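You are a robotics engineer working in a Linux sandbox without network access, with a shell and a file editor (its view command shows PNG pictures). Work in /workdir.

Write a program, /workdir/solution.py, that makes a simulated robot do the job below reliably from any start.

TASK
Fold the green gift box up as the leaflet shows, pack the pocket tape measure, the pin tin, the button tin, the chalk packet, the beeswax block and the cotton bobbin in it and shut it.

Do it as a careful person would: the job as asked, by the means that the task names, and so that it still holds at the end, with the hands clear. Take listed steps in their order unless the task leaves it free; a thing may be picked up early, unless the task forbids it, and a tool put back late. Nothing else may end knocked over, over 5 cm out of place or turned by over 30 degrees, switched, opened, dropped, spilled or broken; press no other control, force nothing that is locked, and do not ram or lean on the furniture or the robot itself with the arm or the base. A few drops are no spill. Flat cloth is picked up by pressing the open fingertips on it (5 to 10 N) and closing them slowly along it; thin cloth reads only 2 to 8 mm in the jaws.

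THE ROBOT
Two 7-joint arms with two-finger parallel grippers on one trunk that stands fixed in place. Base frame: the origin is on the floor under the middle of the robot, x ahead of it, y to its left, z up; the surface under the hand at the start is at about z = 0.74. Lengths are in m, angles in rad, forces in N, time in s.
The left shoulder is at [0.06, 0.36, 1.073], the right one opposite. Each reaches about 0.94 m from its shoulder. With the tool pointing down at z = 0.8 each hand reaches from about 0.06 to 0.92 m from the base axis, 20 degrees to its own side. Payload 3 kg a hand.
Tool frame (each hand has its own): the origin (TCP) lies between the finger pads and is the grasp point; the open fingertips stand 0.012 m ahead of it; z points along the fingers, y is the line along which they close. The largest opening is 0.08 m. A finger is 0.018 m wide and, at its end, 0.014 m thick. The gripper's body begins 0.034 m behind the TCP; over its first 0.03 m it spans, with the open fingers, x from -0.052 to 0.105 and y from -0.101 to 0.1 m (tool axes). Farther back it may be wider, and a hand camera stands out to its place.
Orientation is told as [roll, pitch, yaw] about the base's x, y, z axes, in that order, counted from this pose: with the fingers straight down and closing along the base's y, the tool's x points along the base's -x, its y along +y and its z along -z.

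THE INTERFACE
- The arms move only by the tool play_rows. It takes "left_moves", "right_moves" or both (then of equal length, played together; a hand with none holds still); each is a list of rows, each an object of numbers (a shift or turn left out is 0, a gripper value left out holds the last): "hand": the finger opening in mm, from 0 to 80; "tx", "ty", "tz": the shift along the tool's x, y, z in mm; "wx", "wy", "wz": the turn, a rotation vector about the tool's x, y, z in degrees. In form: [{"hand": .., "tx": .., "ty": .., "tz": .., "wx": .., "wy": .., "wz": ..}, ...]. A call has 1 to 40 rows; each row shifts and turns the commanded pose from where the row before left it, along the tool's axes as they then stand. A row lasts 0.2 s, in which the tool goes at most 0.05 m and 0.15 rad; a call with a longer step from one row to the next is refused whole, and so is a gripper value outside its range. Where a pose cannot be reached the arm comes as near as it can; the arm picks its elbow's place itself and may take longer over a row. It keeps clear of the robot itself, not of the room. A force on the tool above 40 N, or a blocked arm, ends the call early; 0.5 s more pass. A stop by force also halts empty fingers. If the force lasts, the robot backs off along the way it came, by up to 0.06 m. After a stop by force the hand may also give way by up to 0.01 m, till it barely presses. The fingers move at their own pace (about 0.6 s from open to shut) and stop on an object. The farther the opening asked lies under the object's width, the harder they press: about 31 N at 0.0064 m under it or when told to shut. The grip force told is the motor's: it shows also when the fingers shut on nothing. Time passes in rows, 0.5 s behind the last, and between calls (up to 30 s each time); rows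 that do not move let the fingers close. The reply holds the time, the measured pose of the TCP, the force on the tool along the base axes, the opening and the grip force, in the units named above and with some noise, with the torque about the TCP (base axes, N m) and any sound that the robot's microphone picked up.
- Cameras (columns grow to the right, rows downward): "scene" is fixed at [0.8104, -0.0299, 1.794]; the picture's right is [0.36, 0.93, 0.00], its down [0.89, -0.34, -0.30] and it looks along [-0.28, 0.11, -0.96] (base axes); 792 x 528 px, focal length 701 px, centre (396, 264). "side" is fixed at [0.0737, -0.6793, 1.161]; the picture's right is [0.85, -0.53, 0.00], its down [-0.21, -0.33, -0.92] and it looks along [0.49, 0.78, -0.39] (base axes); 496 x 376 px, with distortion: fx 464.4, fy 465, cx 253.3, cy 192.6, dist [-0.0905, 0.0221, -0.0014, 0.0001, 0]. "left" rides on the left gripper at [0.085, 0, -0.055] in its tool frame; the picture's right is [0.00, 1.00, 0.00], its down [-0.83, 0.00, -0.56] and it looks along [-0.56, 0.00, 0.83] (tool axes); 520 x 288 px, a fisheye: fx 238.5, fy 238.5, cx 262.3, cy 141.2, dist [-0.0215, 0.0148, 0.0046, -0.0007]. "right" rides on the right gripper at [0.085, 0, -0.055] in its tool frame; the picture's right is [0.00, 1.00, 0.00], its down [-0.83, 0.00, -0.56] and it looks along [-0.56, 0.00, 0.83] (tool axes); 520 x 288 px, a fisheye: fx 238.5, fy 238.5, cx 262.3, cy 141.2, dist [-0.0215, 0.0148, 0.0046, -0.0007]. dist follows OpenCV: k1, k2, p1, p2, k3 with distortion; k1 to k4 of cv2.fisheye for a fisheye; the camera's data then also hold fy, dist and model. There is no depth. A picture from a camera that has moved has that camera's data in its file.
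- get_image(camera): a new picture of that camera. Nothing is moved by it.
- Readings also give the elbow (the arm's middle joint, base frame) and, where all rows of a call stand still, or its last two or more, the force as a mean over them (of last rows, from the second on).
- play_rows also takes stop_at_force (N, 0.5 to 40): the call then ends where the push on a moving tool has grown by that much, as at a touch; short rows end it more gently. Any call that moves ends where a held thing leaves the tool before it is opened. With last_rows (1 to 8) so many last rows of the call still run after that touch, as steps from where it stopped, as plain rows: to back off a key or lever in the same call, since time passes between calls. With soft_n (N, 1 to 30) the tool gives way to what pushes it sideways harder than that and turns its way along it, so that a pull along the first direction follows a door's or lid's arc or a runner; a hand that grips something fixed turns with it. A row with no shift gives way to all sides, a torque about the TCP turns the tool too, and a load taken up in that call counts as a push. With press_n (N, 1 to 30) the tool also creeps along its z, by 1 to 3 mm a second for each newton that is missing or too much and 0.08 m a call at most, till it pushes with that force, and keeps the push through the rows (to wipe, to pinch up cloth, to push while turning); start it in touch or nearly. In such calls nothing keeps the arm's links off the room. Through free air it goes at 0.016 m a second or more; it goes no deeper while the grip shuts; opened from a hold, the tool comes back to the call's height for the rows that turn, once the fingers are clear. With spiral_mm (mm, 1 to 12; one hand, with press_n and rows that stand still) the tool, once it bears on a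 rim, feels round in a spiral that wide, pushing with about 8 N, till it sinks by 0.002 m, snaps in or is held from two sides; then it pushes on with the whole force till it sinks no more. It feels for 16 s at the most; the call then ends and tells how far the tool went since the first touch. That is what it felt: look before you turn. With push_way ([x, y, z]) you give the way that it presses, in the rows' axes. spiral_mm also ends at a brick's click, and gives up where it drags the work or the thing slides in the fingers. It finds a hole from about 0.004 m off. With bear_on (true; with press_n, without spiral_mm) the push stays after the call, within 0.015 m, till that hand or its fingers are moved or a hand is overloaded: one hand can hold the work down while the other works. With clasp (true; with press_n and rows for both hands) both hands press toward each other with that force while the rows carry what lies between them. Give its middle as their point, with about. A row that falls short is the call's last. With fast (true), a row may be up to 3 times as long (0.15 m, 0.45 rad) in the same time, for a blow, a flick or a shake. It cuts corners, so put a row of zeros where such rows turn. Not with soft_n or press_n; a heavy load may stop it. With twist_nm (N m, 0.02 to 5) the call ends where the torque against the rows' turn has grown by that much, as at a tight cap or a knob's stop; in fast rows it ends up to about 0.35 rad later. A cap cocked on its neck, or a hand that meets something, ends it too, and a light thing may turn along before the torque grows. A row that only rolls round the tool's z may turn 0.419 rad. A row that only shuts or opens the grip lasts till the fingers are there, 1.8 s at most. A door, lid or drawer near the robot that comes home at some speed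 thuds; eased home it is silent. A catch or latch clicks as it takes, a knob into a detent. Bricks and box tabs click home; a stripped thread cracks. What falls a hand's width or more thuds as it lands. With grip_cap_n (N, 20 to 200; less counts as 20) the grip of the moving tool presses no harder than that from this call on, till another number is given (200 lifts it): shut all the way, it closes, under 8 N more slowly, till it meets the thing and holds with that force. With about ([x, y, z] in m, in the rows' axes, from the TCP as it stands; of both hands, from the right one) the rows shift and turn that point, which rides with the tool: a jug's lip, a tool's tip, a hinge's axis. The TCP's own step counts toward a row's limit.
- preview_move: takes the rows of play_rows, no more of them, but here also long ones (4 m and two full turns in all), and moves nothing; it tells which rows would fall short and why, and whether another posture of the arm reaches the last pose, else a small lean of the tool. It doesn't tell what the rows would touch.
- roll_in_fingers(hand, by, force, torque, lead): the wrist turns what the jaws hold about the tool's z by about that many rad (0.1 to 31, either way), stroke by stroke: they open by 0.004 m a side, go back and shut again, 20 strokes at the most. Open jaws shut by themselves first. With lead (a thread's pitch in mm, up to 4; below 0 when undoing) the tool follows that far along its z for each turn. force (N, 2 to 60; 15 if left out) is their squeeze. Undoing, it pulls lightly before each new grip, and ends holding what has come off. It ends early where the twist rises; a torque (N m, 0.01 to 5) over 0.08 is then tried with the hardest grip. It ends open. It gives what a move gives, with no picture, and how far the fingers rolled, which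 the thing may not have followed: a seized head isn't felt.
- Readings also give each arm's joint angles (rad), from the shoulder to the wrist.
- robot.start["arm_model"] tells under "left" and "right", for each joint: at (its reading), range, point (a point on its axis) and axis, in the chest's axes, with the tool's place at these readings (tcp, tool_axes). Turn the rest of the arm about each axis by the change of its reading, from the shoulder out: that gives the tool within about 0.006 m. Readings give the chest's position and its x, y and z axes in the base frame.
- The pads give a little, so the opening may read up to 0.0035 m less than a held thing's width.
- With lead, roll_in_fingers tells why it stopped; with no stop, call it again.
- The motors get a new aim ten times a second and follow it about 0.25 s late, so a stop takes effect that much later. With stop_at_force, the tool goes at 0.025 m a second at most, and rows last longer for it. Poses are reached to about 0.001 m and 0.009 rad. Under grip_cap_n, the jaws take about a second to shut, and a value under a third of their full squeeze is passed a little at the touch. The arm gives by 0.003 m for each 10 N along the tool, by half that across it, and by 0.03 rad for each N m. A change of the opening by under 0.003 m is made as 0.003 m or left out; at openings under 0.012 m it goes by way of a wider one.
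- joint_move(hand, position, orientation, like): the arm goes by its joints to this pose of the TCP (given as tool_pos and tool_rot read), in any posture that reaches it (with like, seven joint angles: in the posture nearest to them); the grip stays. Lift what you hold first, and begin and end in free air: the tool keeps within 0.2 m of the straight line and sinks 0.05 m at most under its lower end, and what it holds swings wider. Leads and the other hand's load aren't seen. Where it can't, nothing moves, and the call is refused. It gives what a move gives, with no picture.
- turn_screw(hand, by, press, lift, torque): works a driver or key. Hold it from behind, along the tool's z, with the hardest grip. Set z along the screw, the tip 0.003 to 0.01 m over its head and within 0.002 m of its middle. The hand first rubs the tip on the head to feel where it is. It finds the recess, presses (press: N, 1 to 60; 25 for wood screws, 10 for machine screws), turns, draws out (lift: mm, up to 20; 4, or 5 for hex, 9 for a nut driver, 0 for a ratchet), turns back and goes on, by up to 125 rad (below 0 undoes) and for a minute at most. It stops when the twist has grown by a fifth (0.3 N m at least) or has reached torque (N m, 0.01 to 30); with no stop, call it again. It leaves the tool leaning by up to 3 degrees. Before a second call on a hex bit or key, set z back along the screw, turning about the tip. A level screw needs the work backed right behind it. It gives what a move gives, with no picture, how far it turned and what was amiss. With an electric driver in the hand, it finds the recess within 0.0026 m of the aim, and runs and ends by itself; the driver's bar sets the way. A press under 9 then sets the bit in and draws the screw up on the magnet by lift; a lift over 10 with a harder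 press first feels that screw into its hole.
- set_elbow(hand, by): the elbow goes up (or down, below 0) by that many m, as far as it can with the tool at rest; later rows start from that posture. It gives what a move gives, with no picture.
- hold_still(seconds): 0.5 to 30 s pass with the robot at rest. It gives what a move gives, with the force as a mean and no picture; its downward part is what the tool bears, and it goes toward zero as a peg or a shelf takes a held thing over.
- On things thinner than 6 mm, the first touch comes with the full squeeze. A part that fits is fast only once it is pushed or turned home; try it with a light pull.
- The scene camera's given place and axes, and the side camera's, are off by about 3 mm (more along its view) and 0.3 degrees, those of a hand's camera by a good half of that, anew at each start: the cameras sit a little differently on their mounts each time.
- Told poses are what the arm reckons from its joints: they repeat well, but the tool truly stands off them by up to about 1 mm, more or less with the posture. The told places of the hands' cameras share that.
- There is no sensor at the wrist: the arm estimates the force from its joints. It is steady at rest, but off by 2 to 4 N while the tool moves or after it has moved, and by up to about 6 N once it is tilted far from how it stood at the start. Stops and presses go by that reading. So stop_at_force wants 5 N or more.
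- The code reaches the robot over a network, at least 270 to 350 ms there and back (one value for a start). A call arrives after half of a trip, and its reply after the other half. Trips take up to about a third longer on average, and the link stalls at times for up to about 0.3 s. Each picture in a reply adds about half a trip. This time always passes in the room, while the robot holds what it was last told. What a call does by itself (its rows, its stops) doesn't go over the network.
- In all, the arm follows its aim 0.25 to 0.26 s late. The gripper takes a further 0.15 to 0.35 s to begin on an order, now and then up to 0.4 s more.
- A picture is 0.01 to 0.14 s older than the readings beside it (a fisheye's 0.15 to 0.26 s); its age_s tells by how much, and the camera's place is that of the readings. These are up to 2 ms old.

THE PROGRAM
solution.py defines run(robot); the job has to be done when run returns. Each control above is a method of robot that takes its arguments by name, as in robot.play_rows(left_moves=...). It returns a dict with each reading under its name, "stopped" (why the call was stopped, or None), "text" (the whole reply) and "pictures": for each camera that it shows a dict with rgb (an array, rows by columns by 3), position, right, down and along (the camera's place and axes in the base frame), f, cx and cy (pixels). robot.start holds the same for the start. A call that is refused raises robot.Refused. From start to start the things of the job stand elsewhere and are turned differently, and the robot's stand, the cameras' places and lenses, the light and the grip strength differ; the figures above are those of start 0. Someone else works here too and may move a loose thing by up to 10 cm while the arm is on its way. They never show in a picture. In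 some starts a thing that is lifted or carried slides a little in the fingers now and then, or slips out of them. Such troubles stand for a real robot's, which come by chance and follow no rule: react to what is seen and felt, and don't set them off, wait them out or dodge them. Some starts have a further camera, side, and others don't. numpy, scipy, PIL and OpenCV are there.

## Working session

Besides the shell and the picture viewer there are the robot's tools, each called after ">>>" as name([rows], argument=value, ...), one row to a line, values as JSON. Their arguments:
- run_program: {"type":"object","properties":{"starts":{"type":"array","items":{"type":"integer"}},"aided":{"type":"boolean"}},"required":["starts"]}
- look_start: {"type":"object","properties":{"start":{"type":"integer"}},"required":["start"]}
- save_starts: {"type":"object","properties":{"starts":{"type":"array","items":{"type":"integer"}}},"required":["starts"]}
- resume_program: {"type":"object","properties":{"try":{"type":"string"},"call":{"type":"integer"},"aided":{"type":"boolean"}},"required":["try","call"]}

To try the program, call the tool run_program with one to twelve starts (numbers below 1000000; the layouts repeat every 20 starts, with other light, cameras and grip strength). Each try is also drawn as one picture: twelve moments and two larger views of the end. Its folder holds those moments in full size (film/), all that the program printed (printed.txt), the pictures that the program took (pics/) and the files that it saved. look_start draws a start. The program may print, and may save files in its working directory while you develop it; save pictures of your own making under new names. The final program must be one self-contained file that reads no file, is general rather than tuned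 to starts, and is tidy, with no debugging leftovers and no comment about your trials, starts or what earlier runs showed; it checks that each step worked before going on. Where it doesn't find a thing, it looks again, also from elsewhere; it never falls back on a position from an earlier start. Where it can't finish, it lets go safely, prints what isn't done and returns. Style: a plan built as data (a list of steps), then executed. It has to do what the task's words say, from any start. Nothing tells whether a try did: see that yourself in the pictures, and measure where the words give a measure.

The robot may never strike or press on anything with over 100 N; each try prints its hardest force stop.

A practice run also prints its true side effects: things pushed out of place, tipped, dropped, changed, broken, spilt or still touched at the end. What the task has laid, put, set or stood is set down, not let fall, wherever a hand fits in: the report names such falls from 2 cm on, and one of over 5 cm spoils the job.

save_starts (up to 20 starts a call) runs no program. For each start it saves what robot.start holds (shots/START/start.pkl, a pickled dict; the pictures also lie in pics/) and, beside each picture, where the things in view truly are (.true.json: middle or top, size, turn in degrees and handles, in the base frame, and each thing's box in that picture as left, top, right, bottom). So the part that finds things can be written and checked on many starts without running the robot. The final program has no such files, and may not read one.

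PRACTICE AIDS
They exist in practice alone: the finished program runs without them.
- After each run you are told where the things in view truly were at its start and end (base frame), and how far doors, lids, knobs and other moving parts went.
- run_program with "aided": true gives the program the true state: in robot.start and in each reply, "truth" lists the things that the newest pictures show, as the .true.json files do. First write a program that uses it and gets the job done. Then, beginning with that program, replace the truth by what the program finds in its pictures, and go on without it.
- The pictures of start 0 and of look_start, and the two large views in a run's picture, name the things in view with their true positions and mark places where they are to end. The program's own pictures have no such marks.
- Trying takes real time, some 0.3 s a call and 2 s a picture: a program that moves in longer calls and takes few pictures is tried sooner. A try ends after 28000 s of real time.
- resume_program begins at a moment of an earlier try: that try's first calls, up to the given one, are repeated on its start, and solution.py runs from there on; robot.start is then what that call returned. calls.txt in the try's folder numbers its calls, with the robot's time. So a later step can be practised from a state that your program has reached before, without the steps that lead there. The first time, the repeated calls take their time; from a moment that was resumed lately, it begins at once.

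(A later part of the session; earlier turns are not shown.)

```bash
cd /workdir && sed -n 1,330p src/p7_steps.py
```

```text
# ---------------------------------------------------------------- making room

SLIDE_VIEW = (0, 130, 220)


@dataclass
class Room:
    """What some steps ask of the box's place, as points of the box frame."""
    right: list         # over which the right wrist has to reach
    left: list          # over which the left wrist has to come, though it can't fold up close to its shoulder
    hands: list         # to which the hands' bodies stand out toward the leaflet
    fingers: list       # where the fingers come down on the table


def best_place(job, room, later):
    """Where the box gives that room, and if it can the later rooms too; None if it stands well enough."""
    box = job.box
    names, points, _ = box.rim(box.to_base((0, 0, 1000)), step=20)
    outline = box.to_box(box.place(names, points))[:, :2]
    about = [(*job.places[thing.name].middle, thing.radius) for thing in THINGS if thing.name in job.places]
    about = np.array(about + [(*point, 6) for point in job.leaflet[::2]])

    def on_table(place, spots):
        return np.reshape(spots, (-1, 2)) @ place.axes[:2, :2].T + (place.x, place.y)

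    def overlap(place, gap, more=()):
        return max(0, gap - (cdist(on_table(place, [*outline, *more]), about[:, :2]) - about[:, 2]).min())

    def lack(place, room, spare=0):
        rim = job.edge[abs(job.edge[:, 1] - place.y) < 200, 0]
        edge = np.median(rim) if len(rim) > 10 else box.x - 100
        right, left = (np.linalg.norm(on_table(place, getattr(room, hand)) - SHOULDER[hand], axis=1) for hand in ('right', 'left'))
        hands = on_table(place, room.hands)
        leaflet = (hands[:, :1] - job.leaflet[:, 0])[abs(hands[:, 1:] - job.leaflet[:, 1]) < 45].max(initial=-100)
        excess = [right.max() - 788, 266 - left.min(), edge + 92 - place.x, leaflet + 10, 3 * (abs(place.yaw) - 14)]
        return np.maximum(np.add(excess, spare), 0).sum() + overlap(place, 8 + spare, room.fingers)

    def cost(place):
        return (8 * lack(place, room) + lack(place, room, 15) + 0.3 * sum(lack(place, other, 15) for other in later)
                + 0.3 * abs(place.yaw) + 0.02 * np.hypot(place.x - box.x, place.y - box.y))

    def passable(place):
        return all(overlap(box.toward(place, share), 4) <= overlap(box, 4) for share in np.linspace(0, 1, 9))

    if lack(box, room) < 2:
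        return None
    places = [replace(box, x=x, y=y, yaw=yaw)
              for x in range(390, 591, 10) for y in range(45, 301, 15) for yaw in range(-12, 13, 4)]
    best = next(filter(passable, sorted(places, key=cost)), box)
    return best if lack(best, room) + 4 < lack(box, room) else None


def make_room(job, room, *later):
    """Slides the box to where the next steps can be done, with two fingertips of the left hand on the far wing."""
    arms = job.arms
    for _ in range(8):
        goal = best_place(job, room, later)
        if not goal:
            return
        job.take_hold(None)
        job.station('right', PARKED['right'])
        job.station('left', SLIDE_VIEW)
        job.look('left')
        box = job.box
        start = job.pose((103, 214, CARD + 2), heading(0), opening=76)
        arms.travel('left', start)
        arms.bear('left', 14)
        spot = box.to_box(arms.aim['left'].pos)
        rows = max(np.linalg.norm(goal.to_base(spot) - box.to_base(spot)) / 6, abs(goal.yaw - box.yaw) / 1.5, 4)
        way = [box.toward(goal, share) for share in sweep(0, 1.04, 1 / rows)]
        with suppress(Trouble):
            arms.play({'left': [Pose(place.to_base(spot), place.axes @ heading(0)) for place in way]})
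        job.box = min(way, key=lambda place: np.linalg.norm(place.to_base(spot) - arms.pose('left').pos))
        arms.let_up('left')
        job.station('left', SLIDE_VIEW)
        job.look('left')


# ---------------------------------------------------------------- folding

def free_edge(angle, length):
    """How far out from its crease, and how high, the lower edge of a panel is when it is folded that far."""
    return length * cos(angle) + CARD / 2 * sin(angle), CARD / 2 + length * sin(angle) - CARD / 2 * cos(angle)


def arc(start, end):
    """Fold angles from start to end, closer together where the panel is still low."""
    knots, counts = (0, 16, 62, 180), (0, 11, 26, 46)
    return np.interp(sweep(np.interp(start, knots, counts), np.interp(end, knots, counts), 1), counts, knots)


def push_panel(job, hand, name, top, bite, length, along, lean=18):
    """Folds a panel that lies or leans outward up to the angle top with the back of one finger, and lets it spring back.

    A flat panel is got off the table by friction: the fingertip pushes against its cut edge as it rises.
    """
    panel, arms, start = PANELS[name], job.arms, job.angle(name)
    out = np.array([*panel.out, 0])
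    hinge = np.array([*panel.hinge, 0]) + along * abs(np.cross(EZ, out))
    yaw = 0 if out[1] else FACING[hand]
    axis = EY if out[1] else np.sign(yaw) * EX
    spot = (0, -FINGER * np.sign(heading(yaw)[:, 1] @ out), TIP)
    flat = start < 12

    def tip(x, z, tilt=lean):
        return job.pose(hinge + x * out + z * EZ, turn(axis, tilt) @ heading(yaw), spot, 0)

    def at(angle, away=0):
        if angle > 90:
            x, z = free_edge(angle, length - 8)
            return tip(x, z + 9 * sin(lean))
        x, z = free_edge(angle, length)
        if not flat:
            return tip(x + away, z - 7)
        return tip(x + away - np.interp(angle, (0, 12, 35, 60), (bite, bite + 1.5, bite + 1.5, 2)),
                   z + np.interp(angle, (40, 80), (0.7, -6)), np.interp(angle, (1, 9), (0, lean)))

    arms.travel(hand, tip(length + 8, 75), 90)
    if flat:
        arms.move(hand, [tip(length + 6, 5, 0)])
        arms.move(hand, [tip(length + 4, -0.7, 0), tip(length - bite, -0.7, 0), tip(length - bite, 0.7, 0)], 1.5)
    else:
        arms.move(hand, [tip(length + 6, 8), at(start, 8)], 20)
    arms.move(hand, [at(angle) for angle in arc(0 if flat else start, top)])
    arms.wait(5 if top > 90 else 2)
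    rest = 0.6 * top - 20
    back = [at(angle, flat * 9 * (top - angle) / (top - rest)) for angle in sweep(top, rest, 12)]
    arms.move(hand, back + [at(rest, 14), at(rest, 14).shifted(60 * EZ)])


def push_ear(job, hand, name, top, bite):
    """Swings an ear of an upright side inward to the angle top, and lets it spring back."""
    side = job.angle(PANELS[name].parent)
    sx, sy = PANELS[PANELS[name].parent].out[0], PANELS[name].out[1]
    up, inward, onward = np.array([sx * cos(side), 0, sin(side)]), np.array([-sx * sin(side), 0, cos(side)]), sy * EY
    start = job.angle(name)

    def at(angle, away=0):
        behind = onward * sin(angle) - inward * cos(angle)
        point = ((sx * FLOOR_X, sy * EAR_Y, CARD / 2) + up * np.interp(angle, (30, 90), (22, 14)) + behind * (CARD / 2 + away)
                 + (onward * cos(angle) + inward * sin(angle)) * np.interp(angle, (50, 110), (50, 42)))
        rot = heading(0, 0, sx * np.interp(angle, (40, 130), (max(100 - side, 10), -4)))
        touching = np.tanh(-4 * behind @ rot)
        return job.pose(point, rot, (9 * touching[0], FINGER * touching[1], TIP), 0)

    job.arms.travel(hand, at(max(start - 10, 0), 20), 100)
    job.arms.move(hand, [at(angle) for angle in sweep(max(start - 10, 0), top, 8)])
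    job.arms.wait(4)
    job.arms.move(hand, [at(angle) for angle in sweep(top, 85, 15)] + [at(70, 14), at(70, 14).shifted(60 * EZ)])


def fold(job, hand, station, name, push, top, least, **how):
    """Pushes a panel over to top, and further if need be, till it stays at the angle least or more."""
    limit, bite, angle = top + 12, 6.5, 0
    for attempt in range(5):
        if attempt or job.looked != (hand, station):
            job.station(hand, station)
            job.look(hand, name, most=0.6 * top + 10)
            job.looked = hand, station
        before, angle = angle, job.angle(name)
        if angle >= least:
            return
        if attempt and angle < min(60, before + 6):
            angle = 0
            job.expect({name: angle})
        if attempt and angle < 12:
            bite += 1.5
        elif attempt:
            top = min(limit, top + (least + 3 - angle) / 0.6)
        if attempt < 4:
            job.looked = None
            push(job, hand, name, top, bite, **how)
    raise Trouble(f'the {name} does not stay folded')


def at_front(job, y, z, opening=0, lean=0):
    """The pose that brings the outer edge of the fingertip nearer to the lid to this place."""
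    return job.pose((0, y, z), heading(0, 0, lean), (0, FINGER + opening / 2, TIP), opening)


def raise_front(job, bite):
    """Lifts the front wall, with its inner half still straight, till it is nearly upright. Returns whether it came."""
    arms, edge, start = job.arms, -FLOOR_Y - FRONT, job.angle('front wall')

    def at(angle):
        x, z = free_edge(angle, FRONT)
        return at_front(job, np.interp(angle, (0, 10, 40, 60), (bite, bite + 2, bite + 2, 2)) - FLOOR_Y - x,
                        z + np.interp(angle, (35, 80), (0.7, -9)), lean=np.interp(angle, (0.5, 4.5, 55, 80), (0, 18, 18, 0)))

    arms.travel('right', at_front(job, edge - 9, 60), 130)
    arms.move('right', [at_front(job, edge - 6, 5)])
    if start < 15:
        start = 0
        arms.move('right', [at_front(job, edge + y, z) for y, z in ((-4, -0.7), (bite, -0.7), (bite, 0.7))], 1.5)
    arms.move('right', [at(angle) for angle in (*sweep(0, 6, 0.7), *sweep(8, 80, 2.5)) if angle >= start - 5])
    arms.wait(0.5)
    view = job.view('right')
    return view.marks(view.is_card, job.box.to_base(level_grid(-70, 0, -175, -145, CARD, 5))).mean() < 0.3


def roll_front(job):
    """Rolls the inner wall over the ears and squeezes it against the front wall. Returns whether the jaws felt it.

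    The finger closes in on the wall's top as it goes round, which keeps the wall from leaning in. Near level it eases
    off a few times, so that the ears, which the inner wall drags inward, spring back against the front wall.
    A wall that has been rolled before and has sprung back stands curled, and is met lower down.
    The jaws rock as they squeeze, which lets the tabs ride over the floor.
    """
    arms, curled = job.arms, job.angle('wall top') > 15

    def through(opening, step, *places):
        with suppress(Slipped):
            arms.move('right', [at_front(job, y, z, opening) for y, z in places], step)

    job.expect({'front wall': 51, 'wall top': 50, 'inner wall': 25})
    if curled:
        arms.travel('right', at_front(job, -135, 72, 56), 130)
        through(56, 6, (-85, 72), (-72, 62))
        for y, down, up in ((-64, 52, 58), (-60, 47, 54)):
            through(56, 4, (y, down), (y, down), (y, up))
        through(56, 3, (-54, 42))
    else:
        through(56, 6, (-98, 99), (-72, 100), (-56, 93), (-45.5, 80), (-44.5, 70))
        for down, up in ((57, 65), (52, 61), (47, 57)):
            through(42, 4, (-43, down), (-43, down), (-44.5, up))
    through(42, 3, *[(-42, 45), (-44, 37)] * (not curled), (-48, 30), (-47, 22), (-44, 12), (-42, 6))
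    arms.bear('left', 8)
    with suppress(Trouble):
        through(28, 2, (-43, 6))
    for start in (-72, -78, -79):
        rocking = zip(np.linspace(start, -80, 6), (-6, 6, -6, 6, -4, 0))
        with suppress(Trouble):
            arms.move('right', [job.pose((0, y, 6), heading(0, roll), opening=0) for y, roll in rocking], 1)
        arms.wait(1)
        if arms.opening('right') < 12:
            break
    squeezed = 4 < arms.opening('right') < 12
    arms.jaws('right', 40)
    arms.rise('right', 70, 20)
    return squeezed


def fold_front(job, station):
    """Folds the front wall over the ears and presses its two tabs into the floor's slots."""
    arms = job.arms
    for bite in (4.5, 6, 7.5, 7.5):
        if arms.clicks >= 2:
            break
        arms.bear('left', job.holding.force)
        job.station('right', station)
        if job.angle('wall top') > 15:
            job.look('right')
        else:
            job.look('right', 'front wall', most=56)
            if not raise_front(job, bite):
                continue
        if not roll_front(job):
            continue
        for x in (0, 50, -50):
            if arms.clicks < 2:
                arms.travel('right', job.pose((x, -77, 60), heading(0), opening=0), 80)
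                arms.move('right', [job.pose((x, -77, 46), heading(0))], 2)
                arms.rise('right', 30)
    if arms.clicks < 2:
        raise Trouble('the tabs do not click into the floor')
    job.expect({name: 90 for name in ('far side', 'near side', 'far front ear', 'near front ear', 'front wall')})
    job.expect({'wall top': 82, 'inner wall': 98})
    job.looked = None


def lid_point(wall, lid, along, outside=CARD / 2):
    """Y and Z of the point that far along the lid from its crease, and that far outside of its middle plane."""
    return np.array([FLOOR_Y + WALL * cos(wall) + along * cos(wall + lid) + outside * sin(wall + lid),
                     CARD / 2 + WALL * sin(wall) + along * sin(wall + lid) - outside * cos(wall + lid)])


def raise_back(job, station):
    """Bends the flap up, then lifts the lid by the flap's crease and pushes the back wall upright."""
    arms, hand = job.arms, 'left'

    def tip(y, z, lean=0, up_finger=0):
        return job.pose((0, y, z), heading(-90, -lean), (-9, 0, TIP - up_finger), 0)

    def at(angle, up_finger=1.5):
        radius = np.interp(angle, (0, 6, 32), (200.8, 199.5, 199)) - bite
        return tip(FLOOR_Y + radius * cos(angle), 2 + radius * sin(angle), np.interp(angle, (2, 15, 32), (0, 28, 55)), up_finger)

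    def on_lid(*states):
        return [tip(*lid_point(wall, lid, along), lean) for wall, lid, along, lean in states]

    for bite in (0, 1.5, 3, None):
        job.station(hand, station)
        job.look(hand, 'back wall', 'flap')
        if job.angle('back wall') > 25:
            return
        if bite is None:
            raise Trouble('the back wall does not rise')
        arms.travel(hand, tip(340, 90))
        arms.move(hand, [tip(335, 8)])
        arms.move(hand, [tip(*(FLAP_Y, 0) + np.array(free_edge(angle, FLAP)), 11, 12) for angle in range(25, 81, 5)], 10)
        arms.move(hand, [tip(286, 30, 11), tip(286, 14, 11), tip(287, 5, 11), tip(287, 0.8)], 3)
        arms.move(hand, [tip(283 - bite, 0.8)], 1)
        arms.wait(3)
        arms.move(hand, [at(angle) for angle in (*sweep(0.7, 5, 0.7), *sweep(6, 32, 2))])
        arms.move(hand, [at(32, 28)], 4)
        arms.move(hand, on_lid((45, 13, 126, 50), (61, 12, 127, 40), (78, 12, 128, 30), (91, 16, 130, 25)), 8)
        arms.wait(5)
        arms.move(hand, on_lid((75, 12, 132, 30), (60, 10, 134, 40), (40, 5, 135, 50)), 12)
        arms.move(hand, [tip(280, 100, 50), tip(350, 200, 20)])
        job.expect({'lid': 5, 'flap': 52})


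# ---------------------------------------------------------------- packing

TOP_VIEW = (0, -20, 170)
REACH = 790         # of the right wrist from its shoulder, seen from above


@dataclass
class Grip:
    yaw: float
    lean: float         # of the wrist toward the camera's side, which adds reach
    width: float        # of the thing between the fingers
    spare: float        # of the opening over that width

    def pose(self, middle, height):
        return Pose(np.array([*middle, TABLE + height]), heading(self.yaw) @ turn(EY, -self.lean), self.width + self.spare)
```

```bash
cd /workdir && sed -n 330,530p src/p7_steps.py; cat src/p8_plan.py
```

```text
def room_at(job, points, without):
    """How far each point is from the box, the leaflet and the things on the table other than one."""
    heights, local = points[:, 2] - TABLE, job.box.to_box(points)
    gaps = [np.max([abs(local[:, 0]) - FLOOR_X - 2, abs(local[:, 1] - 110) - 194, heights - WALL - 2], 0)]
    if len(job.leaflet):
        gaps.append(cdist(points[:, :2], job.leaflet).min(1) + 0.5 * heights)
    for other in THINGS:
        if other is not without and other.name in job.places:
            gaps.append(np.maximum(cdist(points[:, :2], [job.places[other.name].middle])[:, 0] - other.radius, heights - other.size[2]))
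    return np.min(gaps, 0)


def choose_grip(job, thing, place):
    """The grip that is within reach and keeps best clear; if it can be, an upright one across the thing's width."""
    x, y = place.middle - SHOULDER['right']
    usual = np.degrees(np.arctan2(y, x)) + 10
    if thing.round:
        ways = [(usual + turned, thing.size[1]) for turned in range(-90, 91, 15)]
    else:
        ways = [(usual + wrap(place.yaw + turned - usual, 180), width) for turned, width in ((0, thing.size[1]), (90, thing.size[0]))]

    def merit(grip):
        pose, sides = grip.pose(place.middle, thing.size[2] + 1), np.array([1, -1])
        fingers = block((-9, 0, 9), np.outer(sides, (pose.opening / 2, pose.opening / 2 + FINGER)).ravel(), (TIP,))
        knuckles = block((-11, 11), sides * (pose.opening / 2 + 26), (-30,))
        body = np.vstack([block((-25, 25), range(-100, 101, 25), (-35,)), block((-52, 75, 105), (-20, 20), (-44,))])
        fingers, body = (room_at(job, part @ pose.rot.T + pose.pos, thing).min() for part in (np.vstack([fingers, knuckles]), body))
        beyond = np.linalg.norm((pose.pos - 219 * pose.rot[:, 2])[:2] - SHOULDER['right']) - REACH
        return (min(fingers, 10) + min(body, 10) + 4 * min(fingers, body, 0) - 3 * max(beyond, 0) + 0.1 * grip.spare
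                - 0.1 * grip.lean - 16 * (not packs(grip, thing)) - 0.01 * abs(grip.yaw - job.box.yaw - thing.grip))

    return max((Grip(yaw, lean, width, spare) for yaw, width in ways for lean in (0, 10, 18, 25) for spare in (10, 16, 24)), key=merit)


def packs(grip, thing):
    return grip.lean == 0 and grip.width == thing.size[1]


def set_down(job, pose, opening):
    """Lowers what the right hand holds to this pose or till it touches, and lets it go."""
    job.arms.move('right', [pose.shifted(24 * EZ)], 20)
    job.arms.move('right', [pose], 5, stop_at_force=8)
    job.arms.jaws('right', opening, 3)


def shift_aside(job, thing, place, grip):
    """Sets the held thing down on a free spot nearby, where a better grip can be had."""
    spots = level_grid(np.median(job.edge[:, 0]) + 70 if len(job.edge) else 500, 720, -380, 100, TABLE, 15).reshape(-1, 3)
    beyond = np.linalg.norm(spots[:, :2] - SHOULDER['right'], axis=1) - REACH + 60
    merits = np.minimum(room_at(job, spots, thing), 75) - np.maximum(beyond, 0) - 0.1 * np.linalg.norm(spots[:, :2] - place.middle, axis=1)
    middle = spots[merits.argmax(), :2]
    down = replace(grip.pose(middle, thing.size[2] + 1), opening=None)
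    job.arms.move('right', [job.arms.aim['right'].at_height(60), down.at_height(60)], 20)
    set_down(job, down, grip.width + 16)
    job.arms.rise('right', 80, 20)
    job.places[thing.name] = replace(place, middle=middle)


def pick(job, thing):
    """Takes the thing off the table with a grip that packs it. Returns the width of the grip."""
    arms, hand = job.arms, 'right'
    for _ in range(7):
        if thing.name not in job.places:
            locate_things(job, [thing])
        place = job.places.pop(thing.name)
        grip = choose_grip(job, thing, place)
        reach = place.middle + 45 * np.array([cos(grip.yaw), sin(grip.yaw)]) - SHOULDER[hand]
        view = look_from(job, hand, *SHOULDER[hand] + reach * min(1, REACH / np.linalg.norm(reach)), 125, grip.yaw)
        seen = find_thing(view, thing, place.middle, 160)
        if not seen:
            continue
        turned = 0 if thing.round else wrap(seen.yaw - place.yaw, 180)
        if np.linalg.norm(seen.middle - place.middle) > 12 or abs(turned) > 12:
            job.places[thing.name] = seen
            continue
        grip.yaw += turned
        grasp = grip.pose(seen.middle, thing.size[2] + 1)
        arms.move(hand, [replace(grasp.at_height(85), opening=grasp.opening), grasp.shifted(42 * EZ), grasp.shifted(40 * EZ)], 25)
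        if not arms.move(hand, [grasp], 5, stop_at_force=9):
            arms.jaws(hand, 0, 7, grip_cap_n=20)
            width = arms.opening(hand)
            if -5 < width - grip.width < 4:
                if packs(grip, thing):
                    return width
                shift_aside(job, thing, seen, grip)
                continue
            arms.jaws(hand, grasp.opening, 3)
        arms.rise(hand, 80, 20)
    raise Trouble(f'the {thing.name} cannot be picked up')


def put(job, thing, width):
    """Carries the held thing into the box, sets it down and pushes it the last stretch."""
    arms, hand = job.arms, 'right'
    rot, (x, y), height = heading(thing.grip), thing.goal, thing.size[2] + 1 + CARD

    def at(x, z, opening=None):
        return job.pose((x, y, z), rot, (0, 0, 0), opening)

    origin, above = arms.aim[hand], at(x - thing.nudge, 84)
    try:
        arms.move(hand, [origin.at_height(84)], 20)
        arms.move(hand, [above, above], 25)
        if arms.opening(hand) < width - 8:
            raise Slipped(f'the {thing.name} slipped out of the fingers')
        set_down(job, at(x - thing.nudge, height), width + 8)
    except Trouble:
        if abs(arms.opening(hand) - width) < 4:
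            arms.travel(hand, origin.at_height(84), 84)
            set_down(job, origin, width + 12)
        raise
    on_floor = arms.pose(hand).pos[2] < TABLE + height + 6
    arms.rise(hand, 20, 10)
    if thing.nudge and on_floor:
        way = np.sign(thing.nudge)
        end = x - way * (thing.size[1] / 2 + FINGER)
        start = end - thing.nudge - 5 * way
        arms.move(hand, [at(start, height + 19, 0)] + [at(start, height + 19)] * 2, 8)
        arms.move(hand, [at(start, 23), at(end, 23), at(end - 4 * way, 23)], 6)
    arms.rise(hand, 90)


def packed(job, thing):
    """Whether the thing shows inside the box."""
    job.station('right', TOP_VIEW)
    view = job.look('right')
    job.looked = 'right', TOP_VIEW
    mask = view.coloured(*thing.colour) if thing.colour else (view.hsv[..., 1] < 0.25) & (view.hsv[..., 2] > 0.45)
    mask = cv2.morphologyEx(np.uint8(mask), cv2.MORPH_OPEN, np.ones((5, 5)))
    inside = job.box.to_base(level_grid(-86, 86, -72, 76, CARD + thing.size[2], 2))
    return 4 * view.marks(mask, inside).sum() > 0.35 * (thing.size[0] - 2 * thing.rim) * (thing.size[1] - 2 * thing.rim)


def pack(job, thing):
    if job.looked == ('right', TOP_VIEW) or not packed(job, thing):
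        put(job, thing, pick(job, thing))
        if not packed(job, thing):
            raise Trouble(f'the {thing.name} does not show in the box')


# ---------------------------------------------------------------- shutting

def shut(job):
    """The left hand brings the lid down while the right one tucks the flap in behind the front wall."""
    arms = job.arms

    def on_lid(wall, lid, along, lean, opening=0, pad=False):
        return job.pose((0, *lid_point(wall, lid, along)), heading(0, -lean), (0, -opening / 2 - FINGER * (not pad), TIP), opening)

    def astride(lid, back=0):
        """One finger on the lid, the other behind the back wall, which keeps the box from sliding."""
        slope = 90 - lid
        roll = slope + np.degrees(np.arcsin((1.5 - (2.6 + back) * sin(slope) + 12.8 * cos(slope)) / 80))
        return job.pose((0, 84.3 + back, 38.7), heading(0, -roll), (0, 40, TIP), 80)

    def on_flap(lid, flap, along, away=0):
        way = 90 + lid + flap
        y, z = (lid_point(90, lid, FLAP_Y - LID_Y, 0) + along * np.array([cos(way), sin(way)])
                + (CARD / 2 + away) * np.array([sin(way), -cos(way)]))
        return from_front(y, z)

    def from_front(y, z):
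        return job.pose((0, y, z), heading(90, 35), (-9, 0, TIP), 0)

    job.take_hold(replace(ON_FRONT_WALL, force=15))
    arms.travel('left', job.pose((0, 335, 200), heading(0, -20), opening=0), 200)
    arms.move('left', [job.pose((0, 290, 120), heading(0, -45), (0, -FINGER, TIP)), on_lid(30, 6, 128, 52)])
    arms.move('left', [on_lid(50, 8, 128, 50), on_lid(70, 10, 128, 40), on_lid(90, 14, 128, 30), on_lid(91, 34, 128, 20)], 8)
    job.holding = None
    arms.move('right', [arms.pose('right').shifted(job.box.axes @ way) for way in ((0, -3, 8), (0, -150, 20))], 15)
    arms.move('left', [on_lid(90, lid, 128, 20) for lid in range(38, 69, 5)], 5)
    arms.move('left', [on_lid(90, 69, 128 - 0.62 * opening, 15, opening) for opening in range(0, 81, 4)])
    arms.move('left', [on_lid(90, 69, 64, 21, 80, True), astride(69, 7), astride(69)], 2)
    arms.move('right', [from_front(-150, 130), on_flap(69, 52, 32, 13)], 25)
    arms.move('right', [on_flap(69, flap, along) for flap, along in ((52, 32), (65, 31), (80, 29.5), (95, 28), (108, 26))], 3)
    for lid, along in ((72, 24), (76, 20.5)):
        arms.play({'right': arms.aim['right'].line_to(on_flap(lid, 108, along), 0, 5),
                   'left': arms.aim['left'].line_to(astride(lid), 0, 5)})
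    arms.move('right', [from_front(-90, 72)], 5)
    arms.move('right', [from_front(-200, 130)])
    blocked = arms.move('left', [astride(lid) for lid in (80, 85, 90, 92)], 3, stop_at_force=14)
    arms.wait(0.5 if blocked else 6)
    arms.move('left', [arms.aim['left'].shifted(job.box.axes @ (0, 10, 20))], 5)
    arms.rise('left', 160)
    job.expect({'back wall': 88, 'lid': 92, 'flap': 88})
    job.station('left', PARKED['left'])
    job.station('right', (0, -130, 200))
    job.look('right', 'lid')
    if job.angle('back wall') + job.angle('lid') < 174:
        raise Trouble('the lid does not stay shut')


# ---------------------------------------------------------------- the plan

ON_FLOOR = Hold('left', (0, 58, 0), 28, 22)
ON_LID = Hold('left', (0, 152, 0), 26, 18)
ON_LID_ROOT = Hold('right', (0, 152, 0), 27, 18)
ON_FRONT_WALL = Hold('right', (0, -79, 50), 18, 30)

FRONT_VIEW, BACK_VIEW, LID_VIEW = (0, -90, 190), (0, 170, 190), (0, 330, 190)

ROOM_FOR_TRAY = Room([(162, -55), (0, -210)], [(0, 130)], [(238, -65), (238, 0)], [(x, y) for x in (-10, 10) for y in (-205, -222)])
ROOM_FOR_NEAR_WING = Room([(0, 93)], [(-150, 135), (-151, 316), (-145, 250)], [(135, 214)], [])
ROOM_FOR_FAR_WING = Room([(0, 93)], [(0, 250)], [(226, 255)], [])


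@dataclass
class Step:
    what: str
    hold: Hold
    action: callable
    arguments: tuple = ()
    options: dict = field(default_factory=dict)


def folding(what, hold, station, name, push, top, least, **how):
    return Step(what, hold, fold, (OTHER[hold.hand], station, name, push, top, least), how)


PLAN = [
    Step('find the blank and the things', None, survey),
    Step('slide the blank within reach', None, make_room, (ROOM_FOR_TRAY, ROOM_FOR_NEAR_WING, ROOM_FOR_FAR_WING)),
    *[folding(f'start the {side} side', ON_FLOOR, (0, -170, 180), f'{side} side', push_panel, 62, 14, length=WALL, along=-55)
      for side in ('far', 'near')],
    *[folding(f'stand the {side} side up', ON_LID, FRONT_VIEW, f'{side} side', push_panel, 147, 78, length=WALL, along=0)
      for side in ('near', 'far')],
    *[folding(f'turn the {side} front ear in', ON_LID, FRONT_VIEW, f'{side} front ear', push_ear, 140, 72)
      for side in ('far', 'near')],
    Step('fold the front wall over the ears', ON_LID, fold_front, (FRONT_VIEW,)),
    Step('slide the near wing within reach', None, make_room, (ROOM_FOR_NEAR_WING, ROOM_FOR_FAR_WING)),
    *[folding(f'turn the {side} back ear in', ON_FRONT_WALL, BACK_VIEW, f'{side} back ear', push_ear, 140, 72)
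      for side in ('near', 'far')],
    folding('crease the near wing', ON_LID_ROOT, LID_VIEW, 'near wing', push_panel, 161, 88, length=WING, along=250),
    Step('slide the far wing within reach', ON_LID_ROOT, make_room, (ROOM_FOR_FAR_WING,)),
    folding('crease the far wing', ON_LID_ROOT, LID_VIEW, 'far wing', push_panel, 161, 88, length=WING, along=250),
    folding('start the flap', ON_LID_ROOT, LID_VIEW, 'flap', push_panel, 55, 14, length=FLAP, along=0),
    Step('raise the back wall', ON_FRONT_WALL, raise_back, ((0, 330, 260),)),
    *[Step(f'pack the {thing.name}', None, pack, (thing,)) for thing in THINGS],
    Step('shut the lid', None, shut),
]


def carry_out(job, step, tries=4):
    for attempt in range(1, tries + 1):
        try:
            if job.box and job.arms.left_elbow_out() < 110:
                job.take_hold(None)
                job.arms.rest('left')
            job.take_hold(step.hold)
            return step.action(job, *step.arguments, **step.options)
        except (Trouble, job.robot.Refused) as trouble:
            print(f'{step.what}: {trouble}')
            job.clear()
            if attempt == tries:
                raise


def run(robot):
    job = Job(robot)
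    for number, step in enumerate(PLAN):
        try:
            carry_out(job, step)
        except (Trouble, robot.Refused):
            print('Not done:', '; '.join(left.what for left in PLAN[number:]))
            return
    print('The box is folded, packed and shut.')
```

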